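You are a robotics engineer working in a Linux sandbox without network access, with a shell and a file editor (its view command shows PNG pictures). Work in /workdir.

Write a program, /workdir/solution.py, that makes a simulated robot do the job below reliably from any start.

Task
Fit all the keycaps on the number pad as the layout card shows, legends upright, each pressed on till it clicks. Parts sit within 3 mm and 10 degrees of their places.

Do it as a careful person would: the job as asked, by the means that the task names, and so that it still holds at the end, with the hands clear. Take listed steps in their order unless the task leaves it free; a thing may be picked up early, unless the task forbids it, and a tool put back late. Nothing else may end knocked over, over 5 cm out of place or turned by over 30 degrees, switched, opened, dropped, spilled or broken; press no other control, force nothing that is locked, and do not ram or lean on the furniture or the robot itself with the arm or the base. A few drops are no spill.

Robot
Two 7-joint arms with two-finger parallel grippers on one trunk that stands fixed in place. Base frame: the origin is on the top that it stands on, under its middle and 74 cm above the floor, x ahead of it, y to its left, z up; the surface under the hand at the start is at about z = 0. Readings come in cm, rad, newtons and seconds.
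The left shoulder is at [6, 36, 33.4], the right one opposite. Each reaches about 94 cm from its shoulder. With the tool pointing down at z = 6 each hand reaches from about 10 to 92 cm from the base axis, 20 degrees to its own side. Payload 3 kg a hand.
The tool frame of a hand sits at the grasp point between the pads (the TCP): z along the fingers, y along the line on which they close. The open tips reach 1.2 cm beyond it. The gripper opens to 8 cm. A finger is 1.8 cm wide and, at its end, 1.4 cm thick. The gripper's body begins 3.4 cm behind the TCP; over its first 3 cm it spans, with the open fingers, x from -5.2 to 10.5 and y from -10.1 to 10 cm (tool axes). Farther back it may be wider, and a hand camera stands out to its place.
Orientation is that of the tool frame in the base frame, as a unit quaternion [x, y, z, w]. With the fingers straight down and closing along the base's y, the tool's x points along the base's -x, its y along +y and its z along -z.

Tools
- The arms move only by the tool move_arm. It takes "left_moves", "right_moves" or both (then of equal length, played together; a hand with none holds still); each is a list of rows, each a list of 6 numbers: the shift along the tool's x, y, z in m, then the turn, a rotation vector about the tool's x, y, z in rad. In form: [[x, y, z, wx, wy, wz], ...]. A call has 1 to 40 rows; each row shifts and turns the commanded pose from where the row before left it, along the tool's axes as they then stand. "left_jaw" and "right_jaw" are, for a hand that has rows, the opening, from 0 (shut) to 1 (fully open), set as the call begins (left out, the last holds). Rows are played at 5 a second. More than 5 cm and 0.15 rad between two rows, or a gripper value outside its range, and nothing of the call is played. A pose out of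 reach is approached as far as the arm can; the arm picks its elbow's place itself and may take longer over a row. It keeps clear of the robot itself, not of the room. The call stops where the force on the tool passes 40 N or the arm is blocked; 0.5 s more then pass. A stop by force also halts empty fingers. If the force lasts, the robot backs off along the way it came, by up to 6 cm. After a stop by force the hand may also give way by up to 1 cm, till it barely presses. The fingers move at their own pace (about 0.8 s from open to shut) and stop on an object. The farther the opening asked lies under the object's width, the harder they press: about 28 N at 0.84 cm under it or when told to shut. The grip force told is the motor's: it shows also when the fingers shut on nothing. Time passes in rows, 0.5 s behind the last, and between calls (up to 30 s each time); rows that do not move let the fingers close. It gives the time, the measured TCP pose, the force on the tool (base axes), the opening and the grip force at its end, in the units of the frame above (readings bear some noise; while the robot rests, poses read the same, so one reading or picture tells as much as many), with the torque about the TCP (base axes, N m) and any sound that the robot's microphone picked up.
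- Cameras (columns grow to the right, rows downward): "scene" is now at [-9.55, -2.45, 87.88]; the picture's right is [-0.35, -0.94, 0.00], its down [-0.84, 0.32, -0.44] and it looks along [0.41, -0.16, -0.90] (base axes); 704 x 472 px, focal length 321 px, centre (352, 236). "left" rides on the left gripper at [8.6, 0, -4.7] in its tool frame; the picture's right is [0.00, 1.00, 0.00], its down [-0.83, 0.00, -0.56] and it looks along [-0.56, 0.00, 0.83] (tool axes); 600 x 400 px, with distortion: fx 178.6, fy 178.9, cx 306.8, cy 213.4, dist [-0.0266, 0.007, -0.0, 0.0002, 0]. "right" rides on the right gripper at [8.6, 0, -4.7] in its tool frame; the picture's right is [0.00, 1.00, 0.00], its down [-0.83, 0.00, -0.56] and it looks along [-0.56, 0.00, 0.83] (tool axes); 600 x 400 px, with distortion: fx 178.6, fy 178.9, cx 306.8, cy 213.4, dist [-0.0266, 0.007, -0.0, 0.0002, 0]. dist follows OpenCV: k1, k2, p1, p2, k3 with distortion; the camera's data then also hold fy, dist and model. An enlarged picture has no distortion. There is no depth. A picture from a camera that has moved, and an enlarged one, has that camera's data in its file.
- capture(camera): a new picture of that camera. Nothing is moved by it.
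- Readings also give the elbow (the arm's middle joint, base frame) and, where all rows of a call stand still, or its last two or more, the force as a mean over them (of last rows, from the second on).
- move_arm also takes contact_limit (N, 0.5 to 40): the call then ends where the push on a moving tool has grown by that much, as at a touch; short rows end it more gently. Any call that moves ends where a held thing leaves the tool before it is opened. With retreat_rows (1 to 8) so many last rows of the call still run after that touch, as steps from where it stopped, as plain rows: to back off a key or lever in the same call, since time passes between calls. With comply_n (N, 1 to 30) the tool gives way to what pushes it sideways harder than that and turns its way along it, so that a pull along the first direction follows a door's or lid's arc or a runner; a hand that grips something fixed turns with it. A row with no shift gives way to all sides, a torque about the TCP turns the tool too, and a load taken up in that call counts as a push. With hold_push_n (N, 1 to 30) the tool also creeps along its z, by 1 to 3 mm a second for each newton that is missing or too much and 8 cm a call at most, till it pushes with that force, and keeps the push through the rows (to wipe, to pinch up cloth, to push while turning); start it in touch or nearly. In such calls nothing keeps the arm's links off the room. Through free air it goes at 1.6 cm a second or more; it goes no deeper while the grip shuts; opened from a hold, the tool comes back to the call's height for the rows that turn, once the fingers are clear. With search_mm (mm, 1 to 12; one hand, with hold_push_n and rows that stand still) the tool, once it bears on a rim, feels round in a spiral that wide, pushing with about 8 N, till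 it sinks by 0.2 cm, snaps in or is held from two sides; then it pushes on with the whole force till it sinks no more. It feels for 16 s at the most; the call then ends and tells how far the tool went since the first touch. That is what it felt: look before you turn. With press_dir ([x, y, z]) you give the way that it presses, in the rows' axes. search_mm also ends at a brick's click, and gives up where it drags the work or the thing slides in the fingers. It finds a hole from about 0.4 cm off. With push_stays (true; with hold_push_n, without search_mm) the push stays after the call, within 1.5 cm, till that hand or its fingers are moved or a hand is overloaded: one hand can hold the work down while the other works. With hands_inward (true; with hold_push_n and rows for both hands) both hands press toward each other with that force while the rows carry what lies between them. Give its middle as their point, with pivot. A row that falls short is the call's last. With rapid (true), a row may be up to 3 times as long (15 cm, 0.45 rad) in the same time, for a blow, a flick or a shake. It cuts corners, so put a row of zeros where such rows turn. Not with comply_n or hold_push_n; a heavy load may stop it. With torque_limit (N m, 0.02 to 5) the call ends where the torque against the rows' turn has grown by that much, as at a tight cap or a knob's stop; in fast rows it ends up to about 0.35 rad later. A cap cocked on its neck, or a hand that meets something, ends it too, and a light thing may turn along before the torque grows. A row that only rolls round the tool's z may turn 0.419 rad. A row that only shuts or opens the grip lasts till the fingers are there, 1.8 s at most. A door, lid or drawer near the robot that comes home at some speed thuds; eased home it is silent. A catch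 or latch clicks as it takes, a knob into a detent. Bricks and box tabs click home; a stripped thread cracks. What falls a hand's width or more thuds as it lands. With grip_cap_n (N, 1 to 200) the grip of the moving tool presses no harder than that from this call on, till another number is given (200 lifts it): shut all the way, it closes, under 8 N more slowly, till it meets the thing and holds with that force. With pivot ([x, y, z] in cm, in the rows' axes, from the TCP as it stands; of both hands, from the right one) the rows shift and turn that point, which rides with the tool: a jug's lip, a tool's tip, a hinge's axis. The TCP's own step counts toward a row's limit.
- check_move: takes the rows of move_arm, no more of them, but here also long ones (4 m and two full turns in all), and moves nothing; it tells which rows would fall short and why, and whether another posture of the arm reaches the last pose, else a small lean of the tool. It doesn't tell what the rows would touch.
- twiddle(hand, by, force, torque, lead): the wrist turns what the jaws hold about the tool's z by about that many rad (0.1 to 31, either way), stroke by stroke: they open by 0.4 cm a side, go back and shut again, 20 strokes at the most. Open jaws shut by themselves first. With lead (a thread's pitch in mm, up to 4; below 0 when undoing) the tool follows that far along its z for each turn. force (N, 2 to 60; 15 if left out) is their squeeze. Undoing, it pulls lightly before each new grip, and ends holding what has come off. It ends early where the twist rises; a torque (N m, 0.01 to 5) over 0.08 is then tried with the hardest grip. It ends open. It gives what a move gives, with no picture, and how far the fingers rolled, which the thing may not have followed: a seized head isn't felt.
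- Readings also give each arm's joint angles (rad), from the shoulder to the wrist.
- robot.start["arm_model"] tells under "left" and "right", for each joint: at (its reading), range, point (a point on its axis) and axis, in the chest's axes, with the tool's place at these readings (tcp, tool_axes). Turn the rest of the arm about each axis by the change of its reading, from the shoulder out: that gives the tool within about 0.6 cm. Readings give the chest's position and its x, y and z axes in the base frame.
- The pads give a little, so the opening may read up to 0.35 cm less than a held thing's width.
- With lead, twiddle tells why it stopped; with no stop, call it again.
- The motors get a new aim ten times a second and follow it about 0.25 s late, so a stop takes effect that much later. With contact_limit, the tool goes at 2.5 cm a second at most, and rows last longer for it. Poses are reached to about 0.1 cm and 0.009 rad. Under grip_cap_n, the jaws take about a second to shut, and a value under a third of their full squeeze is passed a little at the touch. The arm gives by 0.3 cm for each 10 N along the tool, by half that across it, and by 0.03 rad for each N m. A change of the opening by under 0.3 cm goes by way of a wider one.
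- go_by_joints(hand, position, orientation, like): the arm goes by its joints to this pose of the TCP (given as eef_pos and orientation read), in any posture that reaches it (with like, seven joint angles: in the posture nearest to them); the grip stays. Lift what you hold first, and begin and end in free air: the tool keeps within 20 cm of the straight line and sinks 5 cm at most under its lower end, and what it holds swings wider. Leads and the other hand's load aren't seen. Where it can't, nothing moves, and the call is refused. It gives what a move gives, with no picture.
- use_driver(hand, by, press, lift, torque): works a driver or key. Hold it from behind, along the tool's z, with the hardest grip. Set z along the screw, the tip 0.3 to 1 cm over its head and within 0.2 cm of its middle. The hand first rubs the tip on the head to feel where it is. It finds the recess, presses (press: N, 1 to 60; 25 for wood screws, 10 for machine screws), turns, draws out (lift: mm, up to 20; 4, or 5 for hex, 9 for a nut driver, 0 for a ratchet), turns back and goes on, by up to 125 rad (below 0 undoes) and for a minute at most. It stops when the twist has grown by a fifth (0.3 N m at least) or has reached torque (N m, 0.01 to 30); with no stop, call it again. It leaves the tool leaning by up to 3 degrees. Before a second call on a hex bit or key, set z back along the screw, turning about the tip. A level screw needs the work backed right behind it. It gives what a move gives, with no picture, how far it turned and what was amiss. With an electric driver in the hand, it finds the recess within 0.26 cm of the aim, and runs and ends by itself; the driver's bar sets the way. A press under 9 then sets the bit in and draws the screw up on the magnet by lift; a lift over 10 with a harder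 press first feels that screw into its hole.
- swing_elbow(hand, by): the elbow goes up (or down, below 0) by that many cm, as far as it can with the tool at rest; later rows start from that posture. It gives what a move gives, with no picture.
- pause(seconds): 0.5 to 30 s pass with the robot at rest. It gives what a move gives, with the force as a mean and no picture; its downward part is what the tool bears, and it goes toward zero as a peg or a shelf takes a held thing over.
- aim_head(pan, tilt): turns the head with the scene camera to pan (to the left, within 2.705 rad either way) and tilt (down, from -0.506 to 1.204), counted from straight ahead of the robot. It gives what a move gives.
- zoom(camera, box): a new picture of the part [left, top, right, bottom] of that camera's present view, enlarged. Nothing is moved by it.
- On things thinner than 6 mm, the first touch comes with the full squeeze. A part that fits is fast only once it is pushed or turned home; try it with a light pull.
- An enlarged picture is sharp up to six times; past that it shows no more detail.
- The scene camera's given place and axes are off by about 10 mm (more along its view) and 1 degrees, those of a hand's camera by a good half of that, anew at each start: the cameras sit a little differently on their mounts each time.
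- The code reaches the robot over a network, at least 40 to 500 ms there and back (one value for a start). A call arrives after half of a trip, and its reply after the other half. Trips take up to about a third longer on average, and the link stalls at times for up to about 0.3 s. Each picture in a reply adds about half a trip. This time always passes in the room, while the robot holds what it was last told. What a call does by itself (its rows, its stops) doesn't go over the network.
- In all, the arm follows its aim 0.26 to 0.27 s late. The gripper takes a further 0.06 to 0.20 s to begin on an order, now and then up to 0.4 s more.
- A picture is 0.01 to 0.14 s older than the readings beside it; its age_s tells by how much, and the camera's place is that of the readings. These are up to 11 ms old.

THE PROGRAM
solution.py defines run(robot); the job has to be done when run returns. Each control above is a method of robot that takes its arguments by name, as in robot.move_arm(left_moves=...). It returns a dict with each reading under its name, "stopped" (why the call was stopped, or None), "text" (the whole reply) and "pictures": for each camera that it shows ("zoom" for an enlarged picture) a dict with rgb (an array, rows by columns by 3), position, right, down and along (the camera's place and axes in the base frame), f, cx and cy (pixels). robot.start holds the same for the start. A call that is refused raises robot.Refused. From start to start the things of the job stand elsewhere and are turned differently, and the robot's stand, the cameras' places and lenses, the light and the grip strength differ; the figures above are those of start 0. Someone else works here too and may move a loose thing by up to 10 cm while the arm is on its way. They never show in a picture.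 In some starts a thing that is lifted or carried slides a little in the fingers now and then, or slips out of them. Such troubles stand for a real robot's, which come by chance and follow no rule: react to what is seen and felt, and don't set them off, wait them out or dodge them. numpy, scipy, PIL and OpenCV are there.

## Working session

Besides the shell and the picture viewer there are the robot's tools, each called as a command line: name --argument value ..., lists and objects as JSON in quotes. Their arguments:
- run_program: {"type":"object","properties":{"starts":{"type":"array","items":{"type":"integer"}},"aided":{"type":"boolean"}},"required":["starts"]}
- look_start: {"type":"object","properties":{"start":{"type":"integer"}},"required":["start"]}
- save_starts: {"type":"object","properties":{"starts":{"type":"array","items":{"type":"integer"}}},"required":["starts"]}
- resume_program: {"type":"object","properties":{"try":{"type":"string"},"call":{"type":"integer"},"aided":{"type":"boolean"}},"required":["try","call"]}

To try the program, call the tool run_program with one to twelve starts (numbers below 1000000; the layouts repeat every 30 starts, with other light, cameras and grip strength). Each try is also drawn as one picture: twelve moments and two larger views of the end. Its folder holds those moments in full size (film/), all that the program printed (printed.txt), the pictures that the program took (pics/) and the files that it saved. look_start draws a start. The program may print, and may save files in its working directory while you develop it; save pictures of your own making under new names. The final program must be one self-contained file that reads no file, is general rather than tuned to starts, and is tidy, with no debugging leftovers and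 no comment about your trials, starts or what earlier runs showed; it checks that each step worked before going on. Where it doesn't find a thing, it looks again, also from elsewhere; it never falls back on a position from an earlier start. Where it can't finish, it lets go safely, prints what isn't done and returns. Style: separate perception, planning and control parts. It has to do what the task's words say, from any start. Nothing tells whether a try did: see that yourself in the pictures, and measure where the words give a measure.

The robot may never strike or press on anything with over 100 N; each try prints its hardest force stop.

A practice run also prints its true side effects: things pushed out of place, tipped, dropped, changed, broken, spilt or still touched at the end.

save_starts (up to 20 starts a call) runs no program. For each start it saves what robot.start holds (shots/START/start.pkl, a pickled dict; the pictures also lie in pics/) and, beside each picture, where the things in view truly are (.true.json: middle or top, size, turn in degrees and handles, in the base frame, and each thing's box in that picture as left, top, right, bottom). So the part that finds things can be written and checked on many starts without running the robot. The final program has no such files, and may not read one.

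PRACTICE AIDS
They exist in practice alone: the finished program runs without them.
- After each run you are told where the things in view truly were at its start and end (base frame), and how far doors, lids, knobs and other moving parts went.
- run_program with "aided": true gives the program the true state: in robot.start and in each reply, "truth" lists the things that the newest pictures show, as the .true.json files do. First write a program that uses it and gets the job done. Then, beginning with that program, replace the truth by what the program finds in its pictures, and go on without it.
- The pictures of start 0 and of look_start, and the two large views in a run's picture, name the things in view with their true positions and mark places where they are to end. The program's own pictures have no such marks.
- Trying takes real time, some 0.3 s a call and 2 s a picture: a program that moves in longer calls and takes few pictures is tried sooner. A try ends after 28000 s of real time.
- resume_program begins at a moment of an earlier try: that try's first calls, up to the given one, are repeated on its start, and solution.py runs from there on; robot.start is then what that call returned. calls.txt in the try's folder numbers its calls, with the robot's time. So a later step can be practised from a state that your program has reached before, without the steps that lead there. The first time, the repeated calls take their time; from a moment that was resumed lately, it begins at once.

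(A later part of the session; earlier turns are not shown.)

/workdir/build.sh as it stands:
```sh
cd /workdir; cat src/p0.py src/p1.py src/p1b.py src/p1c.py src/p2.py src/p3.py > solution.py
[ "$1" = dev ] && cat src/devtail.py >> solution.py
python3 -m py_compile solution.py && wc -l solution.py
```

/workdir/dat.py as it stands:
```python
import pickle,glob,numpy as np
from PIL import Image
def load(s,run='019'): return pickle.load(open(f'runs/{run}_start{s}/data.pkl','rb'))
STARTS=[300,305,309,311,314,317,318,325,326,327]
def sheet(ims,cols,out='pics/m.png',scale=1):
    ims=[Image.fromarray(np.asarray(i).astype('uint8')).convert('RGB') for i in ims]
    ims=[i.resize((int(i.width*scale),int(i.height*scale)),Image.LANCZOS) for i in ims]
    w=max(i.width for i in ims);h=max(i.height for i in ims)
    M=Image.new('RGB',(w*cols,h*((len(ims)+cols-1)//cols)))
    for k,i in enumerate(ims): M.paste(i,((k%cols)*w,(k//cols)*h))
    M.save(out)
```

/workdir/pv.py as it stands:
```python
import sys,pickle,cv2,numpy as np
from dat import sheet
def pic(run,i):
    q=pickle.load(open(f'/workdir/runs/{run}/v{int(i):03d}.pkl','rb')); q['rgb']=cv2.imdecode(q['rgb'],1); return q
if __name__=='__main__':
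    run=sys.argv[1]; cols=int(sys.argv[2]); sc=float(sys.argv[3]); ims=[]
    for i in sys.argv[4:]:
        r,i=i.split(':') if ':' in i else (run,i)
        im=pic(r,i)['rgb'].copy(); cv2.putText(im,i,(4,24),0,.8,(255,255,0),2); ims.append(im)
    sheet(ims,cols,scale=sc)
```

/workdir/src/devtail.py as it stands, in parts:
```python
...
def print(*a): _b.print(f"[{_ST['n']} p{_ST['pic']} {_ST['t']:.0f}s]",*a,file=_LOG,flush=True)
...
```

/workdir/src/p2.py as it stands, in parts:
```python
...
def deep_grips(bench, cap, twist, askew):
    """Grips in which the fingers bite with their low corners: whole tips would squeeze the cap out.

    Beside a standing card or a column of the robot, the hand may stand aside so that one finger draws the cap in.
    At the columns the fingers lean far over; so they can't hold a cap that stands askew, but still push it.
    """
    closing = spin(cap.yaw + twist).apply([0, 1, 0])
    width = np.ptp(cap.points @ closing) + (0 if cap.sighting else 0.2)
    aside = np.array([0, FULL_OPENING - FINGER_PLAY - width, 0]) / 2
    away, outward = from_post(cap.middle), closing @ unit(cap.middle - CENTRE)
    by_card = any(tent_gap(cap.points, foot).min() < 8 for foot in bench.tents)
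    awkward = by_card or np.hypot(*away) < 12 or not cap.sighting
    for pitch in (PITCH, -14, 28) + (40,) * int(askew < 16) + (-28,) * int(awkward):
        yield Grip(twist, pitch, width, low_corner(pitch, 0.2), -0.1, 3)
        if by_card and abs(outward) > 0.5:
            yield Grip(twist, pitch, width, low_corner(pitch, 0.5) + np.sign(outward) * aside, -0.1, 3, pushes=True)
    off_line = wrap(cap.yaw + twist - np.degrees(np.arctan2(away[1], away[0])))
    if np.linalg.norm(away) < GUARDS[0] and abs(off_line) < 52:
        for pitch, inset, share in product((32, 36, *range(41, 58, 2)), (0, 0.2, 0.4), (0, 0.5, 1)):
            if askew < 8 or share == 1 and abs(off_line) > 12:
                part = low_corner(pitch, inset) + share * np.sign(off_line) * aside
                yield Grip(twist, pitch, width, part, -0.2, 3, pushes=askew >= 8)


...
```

```bash
cd /workdir; for d in runs/045_*; do echo == $d; grep -E "^.{0,22}tents|fetch|!!|held|inspect \[[45]|EXC" $d/log.txt | grep -v "held \[-0\.[89]" | cut -c1-170 | head -42; done
```

```text
== runs/045_start4050
[78 p29 108s] tents [[[47.0, -37.8], [45.5, 4.3]], [[54.7, 24.1], [53.9, 65.7]]]
[85 p30 121s]   held [-0.79, -0.0, 1.93] opening 1.41
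[149 p36 228s]   held [-1.02, 0.0, 1.85] opening 1.42
[169 p39 267s] inspect [42.6, -17.9, 0.8] ['four']
[172 p40 272s] fetch left four [42.6, -17.9, 0.6] -168 tilt 0 (15, 40, 2.15, -0.1, [-0.52, 2.48], 0, 'push')
[181 p41 295s] inspect [42.1, -16.8, 0.5] ['four']
[196 p46 310s] inspect [43.3, -26.4, 0.7] ['four']
[199 p47 313s] fetch left four [43.4, -26.5, 0.6] -148 tilt 0 (150, -28, 2.38, -0.1, [0.46, -2.36], 0, 'push')
[208 p47 343s] inspect [43.3, -25.3, 0.5] ['four']
[211 p48 348s] fetch left four [43.6, -24.0, 0.6] -149 tilt 0 (345, 40, 2.15, -0.1, [-0.75, 0.0], 0, '')
[218 p49 364s]   held [-1.1, -0.0, 1.72] opening 1.5
[259 p54 430s] inspect [41.2, -10.5, 0.8] ['slash']
[262 p55 434s] fetch left slash [41.2, -10.5, 0.6] 34 tilt 0 (180, 40, 1.8, -0.1, [-0.52, 2.65], 0, 'push')
[272 p56 458s] inspect [40.5, -9.4, 0.5] ['slash']
[275 p57 462s] fetch left slash [40.1, -8.2, 0.6] 22 tilt 0 (180, 40, 1.8, -0.1, [-0.75, 0.0], 0, '')
[284 p58 477s]   held [-1.04, 0.0, 1.64] opening 1.5
[330 p66 547s] inspect [50.7, 13.4, 0.8] ['enter']
[349 p71 569s] inspect [40.4, -5.0, 0.8] ['dot']
[352 p72 571s] fetch left dot [40.5, -4.9, 0.6] 20 tilt 0 (180, 40, 1.8, -0.1, [-0.75, 0.0], 0, '')
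== runs/045_start4058
[78 p29 102s] tents [[[47.6, -29.6], [47.6, 12.5]], [[53.9, 30.3], [53.9, 70.9]]]
[85 p30 117s]   held [-0.78, -0.0, 1.97] opening 1.38
[97 p32 131s] !! setback: the cap does not lie right on its stem
[117 p38 157s] !! setback: the cap does not lie right on its stem
[134 p43 174s] fetch right plus [28.4, -4.4, 3.0] -97 tilt 1 (270, -14, 2.0, -0.1, [0.71, 0.0], 0, '')
[142 p43 197s]   held [0.83, -0.0, 1.66] opening 1.58
[227 p51 341s]   held [-0.79, 0.0, 1.95] opening 3.32
[255 p53 392s] fetch right plus [15.0, 20.2, 0.6] -120 tilt 0 (270, -14, 1.8, -0.1, [0.71, 0.0], 0, '')
[263 p54 407s]   held [0.86, 0.0, 1.65] opening 1.53
[324 p66 491s] inspect [52.5, 18.9, 0.8] ['enter']
[335 p67 525s] fetch left enter [52.4, 19.0, 0.6] 144 tilt 0 (120, -14, 3.33, -0.1, [0.41, 1.88], 0, 'push')
[347 p68 550s] inspect [51.5, 19.2, 0.5] ['enter']
[350 p69 555s] fetch left enter [51.2, 19.4, 0.6] 154 tilt 0 (120, -14, 3.33, -0.1, [0.41, 1.88], 0, 'push')
[359 p70 582s] inspect [50.2, 19.4, 0.5] ['enter']
[362 p71 586s] fetch left enter [50.2, 19.6, 0.6] 162 tilt 0 (270, 28, 1.8, -0.1, [-0.72, 0.0], 0, '')
[421 p79 688s] inspect [42.1, -11.0, 0.8] ['dot']
[424 p80 693s] fetch left dot [42.2, -10.9, 0.6] -116 tilt 0 (120, -14, 2.38, -0.1, [0.41, -2.36], 0, 'push')
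[434 p81 721s] inspect [42.1, -9.8, 0.5] ['dot']
[437 p82 724s] fetch left dot [42.1, -9.0, 0.6] -113 tilt 0 (120, -14, 2.38, -0.1, [0.41, -2.36], 0, 'push')
[448 p83 751s] inspect [41.9, -7.9, 0.5] ['dot']
[451 p84 754s] fetch left dot [41.9, -6.9, 0.6] -108 tilt 0 (90, -14, 1.8, -0.1, [0.71, 0.0], 0, '')
[459 p85 776s]   held [0.76, 0.0, 1.68] opening 1.53
== runs/045_start4061
[78 p29 100s] tents [[[49.5, -15.9], [44.6, 24.6]], [[54.0, 39.3], [53.0, 73.7]]]
[145 p36 196s]   held [-0.74, -0.0, 1.93] opening 1.43
[222 p49 308s] inspect [41.3, 3.8, 0.8] ['plus']
[225 p50 314s] fetch left plus [41.3, 3.8, 0.6] -58 tilt 0 (270, 40, 1.8, -0.1, [-0.75, 0.0], 0, '')
[234 p51 330s]   held [-1.08, 0.0, 1.67] opening 1.51
[279 p57 398s] inspect [47.2, 31.1, 0.8] ['nine']
[282 p58 403s] fetch left nine [47.1, 31.1, 0.6] 14 tilt 0 (300, -28, 2.38, -0.1, [0.46, 2.36], 0, 'push')
[292 p58 430s] inspect [46.3, 30.3, 0.5] ['nine']
[295 p59 436s] fetch left nine [45.9, 29.4, 0.6] 15 tilt 0 (300, -28, 2.38, -0.03, [0.46, 2.36], 0, 'push')
[306 p59 463s] inspect [45.0, 28.5, 0.5] ['nine']
[309 p60 467s] fetch left nine [44.6, 27.8, 0.6] 18 tilt 0 (270, -28, 1.8, -0.1, [0.72, 0.0], 0, '')
[317 p60 486s]   held [1.02, 0.0, 1.7] opening 1.48
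== runs/045_start4063
[78 p29 91s] tents [[[48.1, -8.3], [46.8, 32.7]], [[54.0, 44.2], [54.0, 75.1]]]
[236 p49 316s] inspect [43.7, 9.8, 0.8] ['eight']
[239 p50 320s] fetch left eight [43.8, 9.9, 0.6] -112 tilt 0 (105, -14, 2.15, -0.1, [0.41, 2.48], 0, 'push')
[249 p51 346s] inspect [43.6, 8.6, 0.5] ['eight']
[252 p52 349s] fetch left eight [43.4, 7.8, 0.6] -103 tilt 0 (90, -14, 1.8, -0.1, [0.41, 2.65], 0, 'push')
[263 p53 373s] inspect [43.0, 6.4, 0.5] ['eight']
[266 p54 376s] fetch left eight [43.0, 5.4, 0.6] -100 tilt 0 (90, -28, 1.8, -0.1, [0.72, 0.0], 0, '')
[272 p54 391s]   held [0.98, -0.0, 1.65] opening 1.52
[294 p56 429s] !! STOP stopped in row 8 (left hand): the held thing left the tool; the commanded pose is now the 
[294 p56 429s] !! setback: the left arm was stopped in row 8 (left hand): the held thing left the tool; the commanded pose is n
[331 p67 460s] fetch left eight [28.5, 13.9, 3.0] -136 tilt 97 (0, 40, 2.04, -0.1, [-0.75, 0.0], 0, '')
[339 p67 482s]   held [-0.17, -0.0, 1.66] opening 1.74
[362 p69 517s] !! STOP stopped in row 5 (left hand): the held thing left the tool; the commanded pose is now the 
[362 p69 517s] !! setback: the left arm was stopped in row 5 (left hand): the held thing left the tool; the commanded pose is n
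[422 p79 598s] inspect [42.9, 18.2, 0.8] ['enter']
[425 p80 599s] fetch right enter [43.0, 18.3, 0.6] 2 tilt 0 (0, -14, 3.7, -0.1, [0.41, 1.7], 0, 'push')
[437 p81 626s] inspect [43.0, 17.3, 0.5] ['enter']
[440 p82 630s] fetch right enter [43.2, 16.8, 0.6] 5 tilt 0 (180, 40, 3.7, -0.1, [-0.52, -1.7], 0, 'push')
[450 p83 654s] inspect [43.3, 16.0, 0.5] ['enter']
[453 p84 658s] fetch right enter [43.5, 15.5, 0.6] 8 tilt 0 (0, -14, 3.7, -0.1, [0.71, 0.0], 0, '')
[462 p85 677s]   held [0.79, -0.0, 1.7] opening 3.44
[492 p89 721s] !! setback: the cap does not lie right on its stem
[520 p96 763s] inspect [48.4, 40.3, 0.8] ['one']
[531 p97 793s] fetch left one [48.4, 40.4, 0.6] -169 tilt 0 (105, -14, 2.15, -0.1, [0.41, 2.48], 0, 'push')
[541 p98 819s] inspect [47.2, 39.9, 0.5] ['one']
[544 p99 824s] fetch left one [46.5, 39.8, 0.6] -160 tilt 0 (105, -14, 2.15, -0.1, [0.41, 2.48], 0, 'push')
[555 p100 854s] inspect [45.4, 39.0, 0.5] ['one']
[558 p101 857s] fetch left one [44.6, 38.6, 0.6] -151 tilt 0 (105, -14, 2.15, -0.1, [0.71, 0.0], 0, '')
[567 p102 877s]   held [0.77, -0.0, 1.68] opening 1.55
[586 p104 910s]   held [-0.79, -0.0, 1.94] opening 1.42
== runs/045_start4075
[78 p29 104s] tents [[[46.3, -24.0], [44.0, 17.8]], [[54.5, 30.0], [54.2, 71.5]]]
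[112 p33 161s]   held [-1.34, -0.0, 1.8] opening 3.26
[199 p51 279s] fetch right plus [6.7, -22.2, 0.6] 108 tilt 0 (300, 45, 3.33, -0.2, [-0.9, -1.88], 0.7, 'push')
[213 p53 306s] fetch right plus [6.1, -21.5, 0.6] 116 tilt 0 (285, 53, 2.64, -0.2, [-0.9, -2.23], 0, 'push')
[223 p54 329s] inspect [5.3, -20.7, 0.4] ['plus']
[226 p55 333s] fetch right plus [5.0, -20.1, 0.6] 121 tilt 0 (285, 40, 2.64, -0.1, [-0.75, 0.0], 0, '')
[276 p61 411s] inspect [46.2, -27.9, 0.8] ['minus']
[279 p62 414s] fetch right minus [46.4, -27.9, 0.6] -158 tilt 0 (240, -28, 2.38, -0.1, [0.46, -2.36], 0, 'push')
[290 p62 440s] inspect [45.2, -27.8, 0.5] ['minus']
[293 p63 446s] fetch right minus [44.3, -27.3, 0.6] -160 tilt 0 (195, -28, 2.15, -0.1, [0.46, -2.48], 0, 'push')
[301 p63 475s] inspect [43.6, -26.3, 0.5] ['minus']
[304 p64 478s] fetch right minus [43.2, -25.6, 0.6] -152 tilt 0 (180, -28, 1.8, -0.03, [0.72, 0.0], 0, '')
[311 p64 495s]   held [0.87, -0.0, 1.87] opening 1.49
[323 p64 514s] !! low swing [33.12, -0.36, 22.01]
== runs/045_start4076
[78 p29 99s] tents [[[52.8, -22.1], [47.3, 19.3]], [[54.3, 34.4], [53.8, 74.2]]]
[114 p33 158s]   held [-0.78, 0.0, 1.93] opening 1.4
[145 p36 204s]   held [-1.31, -0.0, 1.76] opening 1.4
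[180 p44 250s] inspect [44.5, 0.8, 0.8] ['two']
[183 p45 256s] fetch right two [44.5, 0.7, 0.6] -101 tilt 0 (90, -28, 1.8, -0.1, [0.72, 0.0], 0, '')
[190 p45 276s]   held [0.85, -0.0, 1.71] opening 1.53
[238 p51 351s] fetch right plus [8.5, -7.0, 0.6] -78 tilt 0 (75, 53, 2.64, -0.2, [-0.9, 2.23], 0, 'push')
[254 p53 384s] fetch right plus [8.6, -8.6, 0.6] -84 tilt 0 (75, 53, 2.64, -0.2, [-0.9, 2.23], 0, 'push')
[268 p55 412s] fetch right plus [8.5, -10.2, 0.6] -91 tilt 0 (90, 49, 1.8, -0.2, [-0.9, 0.0], 0, '')
[275 p56 428s]   held [-1.05, -0.0, 1.49] opening 1.56
[331 p63 524s] inspect [52.2, 26.5, 0.8] ['enter']
[334 p64 530s] fetch left enter [52.1, 26.6, 0.6] -169 tilt 0 (75, -14, 2.64, -0.1, [0.41, 2.23], 0, 'push')
[345 p65 557s] inspect [50.9, 26.7, 0.5] ['enter']
[348 p66 562s] fetch left enter [50.4, 26.7, 0.6] 178 tilt 0 (90, -14, 1.8, -0.1, [0.41, 2.65], 0, 'push')
[362 p67 591s] inspect [49.1, 26.8, 0.5] ['enter']
[365 p68 595s] fetch left enter [48.2, 26.7, 0.6] -179 tilt 0 (75, -14, 2.64, -0.1, [0.71, 0.0], 0, '')
[373 p69 616s]   held [0.78, 0.0, 1.67] opening 1.51
```

```bash
cd /workdir; sed -n '/\[330 p66/,/\[352 p72/p' runs/045_start4050/log.txt | cut -c1-200; tail -12 runs/045_start4050/log.txt | cut -c1-200; echo; sed -n '/\[78 p29/,/\[190 /p' runs/045_start4058/log.txt | cut -c1-200 | head -50; echo;  sed -n '/\[462 p85/,/\[520 p96/p' runs/045_start4063/log.txt | cut -c1-200; echo; sed -n '/\[311 p64/,/\[330 /p' runs/045_start4075/log.txt | cut -c1-200 | head
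```

```text
[330 p66 547s]   still missing []
[330 p66 547s] inspect [50.7, 13.4, 0.8] ['enter']
[333 p67 554s]   still missing []
[333 p67 554s] inspect [8.6, -18.7, 0.8] ['minus']
[340 p68 559s]   still missing []
[340 p68 559s] inspect [34.8, -8.5, 0.8] ['num lock']
[343 p69 563s]   still missing []
[343 p69 563s] inspect [25.0, 5.7, 0.8] ['nine']
[346 p70 566s]   still missing []
[346 p70 566s] inspect [37.0, 11.0, 0.8] ['three']
[349 p71 569s]   still missing []
[349 p71 569s] inspect [40.4, -5.0, 0.8] ['dot']
[352 p72 571s]   still missing []
[371 p74 607s]   still missing []
[371 p74 607s] seat left dot [31.9, -3.0, 0.6] 30 tilt 0 (180, 15, 1.4, 0.12, [-0.71, 0.0], 0, '')
[374 p75 612s]   sight [31.92, -2.97, 0.0] 30.4 None
[376 p75 616s]     lower 5 False pinch 0.68 F [0.0, 0.4, 0.3] 
[378 p75 620s]   held [-0.94, -0.0, 1.89] opening 1.44
[381 p76 624s]   track [0.0, 0.0, 0.25] 8
[384 p76 629s]     lower 4 False pinch 3.07 F [-1.2, -0.2, 0.7] 
[384 p76 629s]   release [22.31, -3.89, 2.39] tilt 0 off [0.05, 0.01, 0.15] opening 1.44
[388 p77 634s]   shows True 0.95 [-0.03, 0.03, 0.0] None
[392 p77 643s]     lower 5 True pinch 3.05 F [0.2, 0.6, 0.1] click
[395 p77 649s] Not done: the caps in row 1, column 1; row 1, column 3; row 2, column 2; row 2, column 3; row 3, column 2; row 3, column 3; row 4, column 1; row 4, column 2; row 4, column 3; row 1, col
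[395 p77 649s] real 517

[78 p29 102s] calibrated 7 [-0.157, 0.049, 0.952, 0.001, 0.008, -0.002, -0.0] 0.0053 Pad(x=27.424959221513504, y=-1.5084908789776263, yaw=-90.09873580405153)
[78 p29 102s] tents [[[47.6, -29.6], [47.6, 12.5]], [[53.9, 30.3], [53.9, 70.9]]]
[78 p29 102s] seat right plus [23.6, -17.6, 0.8] -45 tilt 0 (90, 15, 1.4, 0.12, [-0.71, 0.0], 0, '')
[81 p30 109s]   sight [23.7, -17.62, 0.4] -44.6 ('err', [-0.0, -0.02, -0.03], 0.4, 'tilt', 0)
[83 p30 113s]     lower 5 False pinch 1.12 F [-0.6, 0.3, -0.1] 
[85 p30 117s]   held [-0.78, -0.0, 1.97] opening 1.38
[88 p31 119s]   track [0.02, -0.0, -0.05] 13
[93 p31 127s]     lower 4 False pinch 3.09 F [0.0, 0.1, -0.3] 
[93 p31 127s]   release [28.35, -4.39, 2.38] tilt 0 off [-0.04, -0.01, 0.14] opening 1.38
[97 p32 131s]   shows False 0.91 [0.06, -0.21, 0.0] ('err', [0.1, 0.03, -0.13], 6.9, 'tilt', 1)
[97 p32 131s] !! setback: the cap does not lie right on its stem
[97 p32 131s]   enter right
[99 p32 136s] inspect [28.4, -4.4, 2.9] ['plus']
[114 p37 149s]   stray plus 5 21044 0.365 ([28.37, -4.4, 3.0], 'tilt', 1, ('err', [0.07, 0.0, -0.1], 0.7, 'tilt', 1))
[114 p37 149s]   still missing []
[114 p37 149s] finish right plus [28.4, -4.4, 3.0] -96 tilt 1 [28.04, -4.37, 7.42, -0.15, 15.0]
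[117 p38 157s]   shows False 0.89 [0.06, -0.24, 0.0] ('err', [0.1, 0.03, -0.13], 6.9, 'tilt', 1)
[117 p38 157s] !! setback: the cap does not lie right on its stem
[117 p38 157s]   enter right
[119 p38 162s] inspect [28.4, -4.4, 3.0] ['plus']
[134 p43 174s]   stray plus 5 21036 0.335 ([28.36, -4.4, 3.0], 'tilt', 1, ('err', [0.06, -0.0, -0.1], 0.1, 'tilt', 1))
[134 p43 174s]   still missing []
[134 p43 174s] fetch right plus [28.4, -4.4, 3.0] -97 tilt 1 (270, -14, 2.0, -0.1, [0.71, 0.0], 0, '')
[139 p43 192s]     lower 5 False pinch 3.32 F [-0.4, 0.1, 0.4] 
[142 p43 197s]   held [0.83, -0.0, 1.66] opening 1.58
[146 p43 206s]     lower 3 False pinch 0.84 F [0.7, -0.5, -0.9] 
[146 p43 206s]   release [15.03, 20.25, 0.0] tilt 1 off [-13.36, 24.63, -2.24] opening 1.58
[149 p43 210s]   enter right
[151 p43 216s] inspect [15.0, 20.2, 0.6] ['plus']
[154 p44 219s]   still missing []
[154 p44 219s] seat right num lock [40.9, 2.0, 0.8] -28 tilt 0 (180, 15, 1.4, 0.12, [-0.71, 0.0], 0, '')
[157 p45 224s]   sight [40.95, 1.97, 0.0] -27.4 ('err', [0.05, -0.03, -0.03], -0.4, 'tilt', 0)
[160 p45 229s]     lower 5 False pinch 0.7 F [0.5, 0.1, 0.5] 
[164 p45 235s]   held [-0.8, -0.0, 1.97] opening 1.39
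[167 p46 238s]   track [-0.03, 0.0, -0.03] 12
[170 p46 244s]     lower 4 False pinch 3.08 F [-0.4, 0.2, 0.1] 
[170 p46 244s]   release [31.24, 1.3, 2.36] tilt 0 off [0.0, -0.03, 0.12] opening 1.39
[174 p47 248s]   shows True 0.96 [0.03, -0.0, 0.0] ('err', [0.04, -0.07, -0.03], -1.2, 'tilt', 0)
[178 p47 257s]     lower 5 True pinch 3.03 F [-0.2, -0.1, 0.3] click
[180 p47 260s]   enter left
[188 p47 280s] seat left seven [25.2, -25.2, 0.8] -166 tilt 0 (0, 15, 1.4, 0.12, [-0.71, 0.0], 0, '')
[191 p48 285s]   sight [25.23, -25.06, 0.4] -165.7 ('err', [0.03, 0.04, -0.03], 0.3, 'tilt', 0)
[193 p48 289s]     lower 5 False pinch 1.23 F [-0.1, 0.5, 0.0] 
[196 p48 295s]   held [-0.81, -0.0, 1.9] opening 1.41
[199 p49 298s]   track [0.02, 0.03, 0.2] 6
[207 p49 309s]     lower 4 False pinch 3.1 F [-0.3, -0.3, 1.1] 
[208 p49 310s]   release [29.35, 1.34, 2.5] tilt 0 off [0.01, -0.04, 0.26] opening 1.41
[212 p50 314s]   shows True 0.97 [0.06, 0.0, 0.0] ('err', [-0.06, -0.02, -0.03], -2.0, 'tilt', 0)
[215 p50 323s]     lower 5 True pinch 3.05 F [-0.5, 0.1, -0.1] click
[217 p50 326s] seat left zero [14.6, -21.4, 0.8] -79 tilt 0 (90, 15, 3.3, 0.12, [-0.71, 0.0], 0, '')

[462 p85 677s]   held [0.79, -0.0, 1.7] opening 3.44
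[466 p85 685s]     lower 3 True pinch 1.28 F [-0.1, -1.0, 0.5] 
[466 p85 685s]   release [30.1, -3.99, 0.38] tilt 0 off [5.61, -14.64, -1.86] opening 3.44
[469 p85 690s]   enter right
[471 p85 695s] inspect [30.1, -4.0, 0.9] ['enter']
[474 p86 697s]   still missing []
[474 p86 697s] seat right enter [30.1, -4.0, 1.0] 1 tilt 0 (90, 15, 1.4, 0.12, [-0.71, 0.0], 0, '')
[477 p87 700s]   sight [30.19, -3.99, 0.4] 0.5 ('err', [0.09, 0.01, -0.03], -0.5, 'tilt', 0)
[480 p87 704s]     lower 5 False pinch 1.12 F [-0.5, -0.3, -0.1] 
[482 p87 708s]   held [-0.89, 0.0, 1.93] opening 1.39
[485 p88 711s]   track [0.07, -0.08, -0.06] 7
[488 p88 717s]     lower 4 False pinch 3.07 F [-1.0, 0.5, 0.0] 
[488 p88 717s]   release [24.59, 10.53, 2.37] tilt 0 off [0.03, -0.04, 0.13] opening 1.39
[492 p89 721s]   shows False 0.87 [0.03, -0.18, 0.0] ('err', [0.06, -0.03, -0.13], 7.7, 'tilt', 2)
[492 p89 721s] !! setback: the cap does not lie right on its stem
[492 p89 721s]   enter right
[494 p89 726s] inspect [24.6, 10.5, 2.9] ['enter']
[509 p94 736s]   stray enter 5 20046 0.336 ([24.51, 10.56, 3.07], 'tilt', 3, ('err', [0.01, -0.04, -0.03], -179.1, 'tilt', 2))
[509 p94 736s]   still missing []
[509 p94 736s] finish right enter [24.5, 10.6, 3.1] 83 tilt 3 [24.56, 10.21, 7.42, 89.73, 15.0]
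[512 p95 748s]   shows True 0.86 [-0.03, -0.03, 0.0] ('err', [0.06, -0.03, -0.13], 7.7, 'tilt', 2)
[515 p95 756s]     lower 5 True pinch 3.04 F [0.4, -0.9, 1.1] click
[517 p95 758s] inspect [34.3, 35.6, 0.8] ['three']
[520 p96 763s]   still missing []

[311 p64 495s]   held [0.87, -0.0, 1.87] opening 1.49
[315 p64 504s]     lower 3 False pinch 1.5 F [0.1, 0.3, -0.1] 
[315 p64 504s]   release [36.85, 0.13, 0.08] tilt 0 off [17.94, 4.91, -2.16] opening 1.49
[318 p64 509s]   enter right
[323 p64 514s] !! low swing [33.12, -0.36, 22.01]
[324 p64 519s] inspect [36.9, 0.1, 0.6] ['minus']
[327 p65 523s]   still missing []
[327 p65 523s] seat right minus [36.9, 0.2, 0.6] -179 tilt 0 (180, 15, 1.4, 0.12, [-0.71, 0.0], 0, '')
[330 p66 528s]   sight [36.92, 0.12, 0.0] -178.6 ('err', [0.02, -0.08, -0.03], 0.4, 'tilt', 0)
```

```bash
cd /workdir; python3 pv.py 045_start4050 4 0.6 66 67 68 69 70 71 045_start4058:30 045_start4058:31 045_start4058:32 045_start4058:38 045_start4063:88 045_start4063:89
```

```text
(no output)
```

View /workdir/pics/m.png

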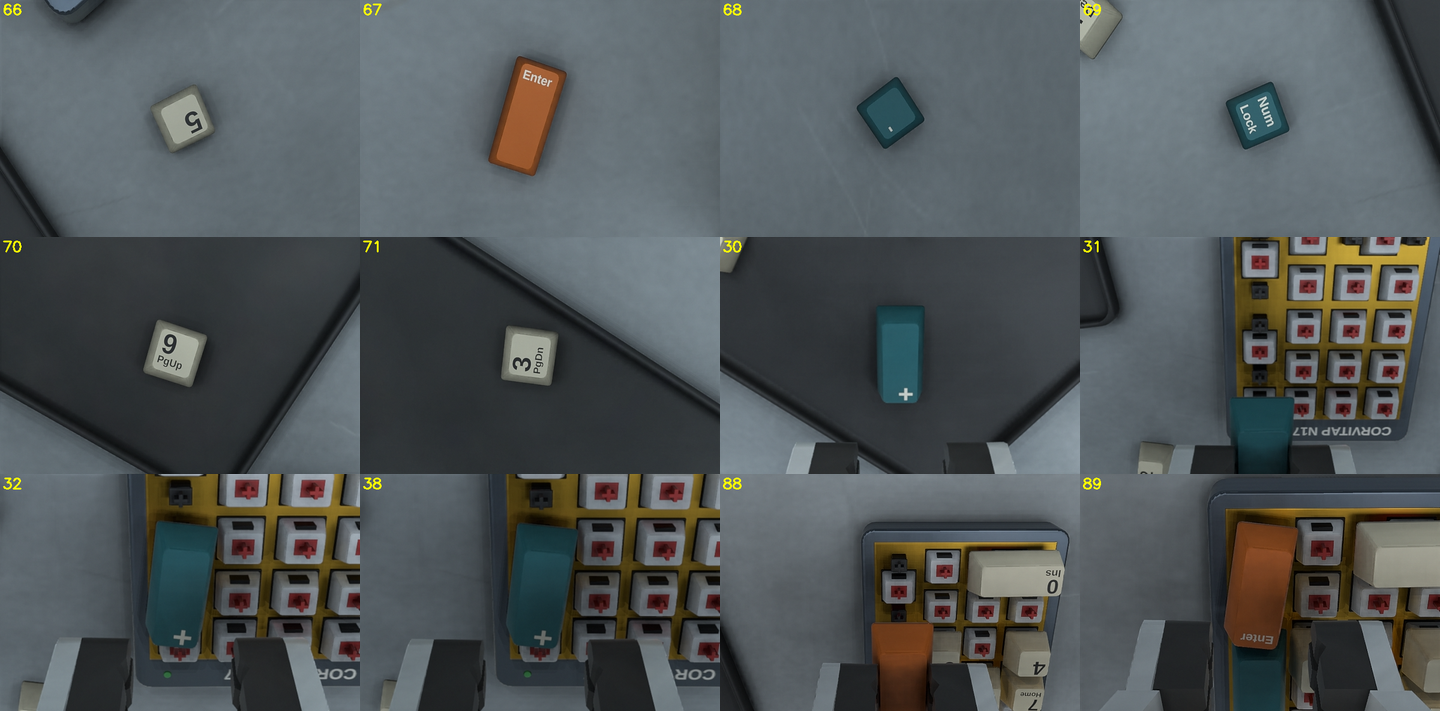

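```bash
cd /workdir; awk '/^--- 318 /,/^--- 325 /' runs/045_start4075/replies.txt | grep -v "^left\|chest\|head pan\|moment\|force\|opening" | cut -c1-330; grep -c "low swing" runs/04[1-4]*/log.txt | grep -v ":0"; grep -h "low swing" runs/03[6-9]*/log.txt runs/04[1-4]*/log.txt; grep -h "joint angles" runs/045_start4075/replies.txt | head -2; python3 - <<'E'
import pickle
s=pickle.load(open('/workdir/shots/0/start.pkl','rb'))
for j in s['arm_model']['right']['joints'] if 'joints' in s['arm_model']['right'] else s['arm_model']['right']: print(j)
E
```

```text
--- 318 move_arm {'right_moves': 4}
t: 508.7
right_eef_pos: [36.86, 0.02, 6.19]
right_orientation: [-0.002, 0.971, 0.004, 0.24]
right_joint angles: [1.573, 0.651, -0.426, 2.117, 2.447, -0.319, -1.246]
right_elbow: [9.26, -10.86, 53.83]
right joints allow a turn about the tool's z of: [3.665, -2.967]
--- 319 move_arm {'right_moves': 9}
t: 510.7
right_eef_pos: [36.76, -0.06, 21.04]
right_orientation: [-0.001, 0.97, 0.005, 0.241]
right_joint angles: [1.801, 0.38, -0.787, 2.066, 2.854, -0.572, -1.834]
right_elbow: [7.92, -18.18, 60.74]
right hand out of reach, approached as far as the arm can: row 5 (row 5: joint 5, 6 at its end (1 is at the shoulder); short by 3.9 cm and 0.0 rad)
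right joints allow a turn about the tool's z of: [3.84, -1.92]
--- 320 move_arm {'right_moves': 6}
t: 511.6
right_eef_pos: [36.22, -0.15, 21.49]
right_orientation: [-0.003, 0.97, 0.007, 0.244]
right_joint angles: [1.836, 0.361, -0.803, 2.086, 2.826, -0.574, -1.803]
right_elbow: [7.51, -18.48, 60.94]
right hand out of reach, approached as far as the arm can: row 1 (row 1: joint 5, 6 at its end (1 is at the shoulder); short by 1.8 cm and 0.017 rad)
right joints allow a turn about the tool's z of: [3.84, -1.92]
--- 321 move_arm {'right_moves': 6}
t: 512.5
right_eef_pos: [35.18, -0.23, 21.65]
right_orientation: [-0.003, 0.97, 0.007, 0.244]
right_joint angles: [1.929, 0.367, -0.887, 2.103, 2.868, -0.574, -1.826]
right_elbow: [6.34, -18.75, 61.24]
right hand out of reach, approached as far as the arm can: row 1 (row 1: joint 5, 6 at its end (1 is at the shoulder); short by 3.3 cm and 0.017 rad)
right joints allow a turn about the tool's z of: [3.84, -1.92]
--- 322 move_arm {'right_moves': 7}
t: 513.5
right_eef_pos: [34.05, -0.31, 21.83]
right_orientation: [-0.004, 0.969, 0.007, 0.248]
right_joint angles: [1.99, 0.354, -0.913, 2.129, 2.834, -0.578, -1.768]
right_elbow: [5.64, -18.49, 61.52]
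right hand out of reach, approached as far as the arm can: row 1 (row 1: joint 5, 6 at its end (1 is at the shoulder); short by 1.9 cm and 0.017 rad)
right joints allow a turn about the tool's z of: [3.84, -1.92]
--- 323 move_arm {'right_moves': 7}
t: 514.4
right_eef_pos: [33.12, -0.36, 22.01]
right_orientation: [-0.008, 0.969, 0.008, 0.248]
right_joint angles: [2.066, 0.356, -0.976, 2.147, 2.859, -0.576, -1.782]
right_elbow: [4.61, -19.02, 61.59]
right hand out of reach, approached as far as the arm can: row 1 (row 1: joint 5, 6 at its end (1 is at the shoulder); short by 2.1 cm and 0.017 rad)
right joints allow a turn about the tool's z of: [3.84, -1.92]
--- 324 go_by_joints {'hand': 'right', 'position': [33.9724485721799, -0.7502890667632443, 40.0], 'orientation': [-0.43496553411123023, 0.9004471023526769, 0.0, 0.0], 'like': [0.9, -0.1, 0, 2.0, 0, 1.2, 0]}
t: 519.0
right_eef_pos: [33.91, -0.75, 40.03]
right_orientation: [-0.435, 0.901, 0.0, -0.001]
right_joint angles: [0.803, -0.34, 0.087, 2.253, 0.031, 1.229, -0.024]
right_elbow: [3.4, -37.38, 65.71]
--- 325 check_move {'right_moves': 2}
runs/043_start3017/log.txt:1
[701 p94 1282s] !! low swing [21.32, 38.64, 17.28]
left_joint angles: [0.553, 0.232, 0.093, 1.642, -0.023, 1.267, 0.651]
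right_joint angles: [0.01, -0.564, -0.009, 2.597, -0.005, 1.108, 0.007]
at
range
point
axis
slides
tcp
tool_axes
```

```bash
cd /workdir; sed -i 's/by_card = any(tent_gap(cap.points, foot).min() < 8 for/by_card = any(tent_gap(cap.points, foot).min() < 11 for/' src/p2.py; grep -n "by_card =" src/p2.py; sh build.sh dev; cp -r src old/src_046
```

```text
358:    by_card = any(tent_gap(cap.points, foot).min() < 11 for foot in bench.tents)
2023 solution.py
```

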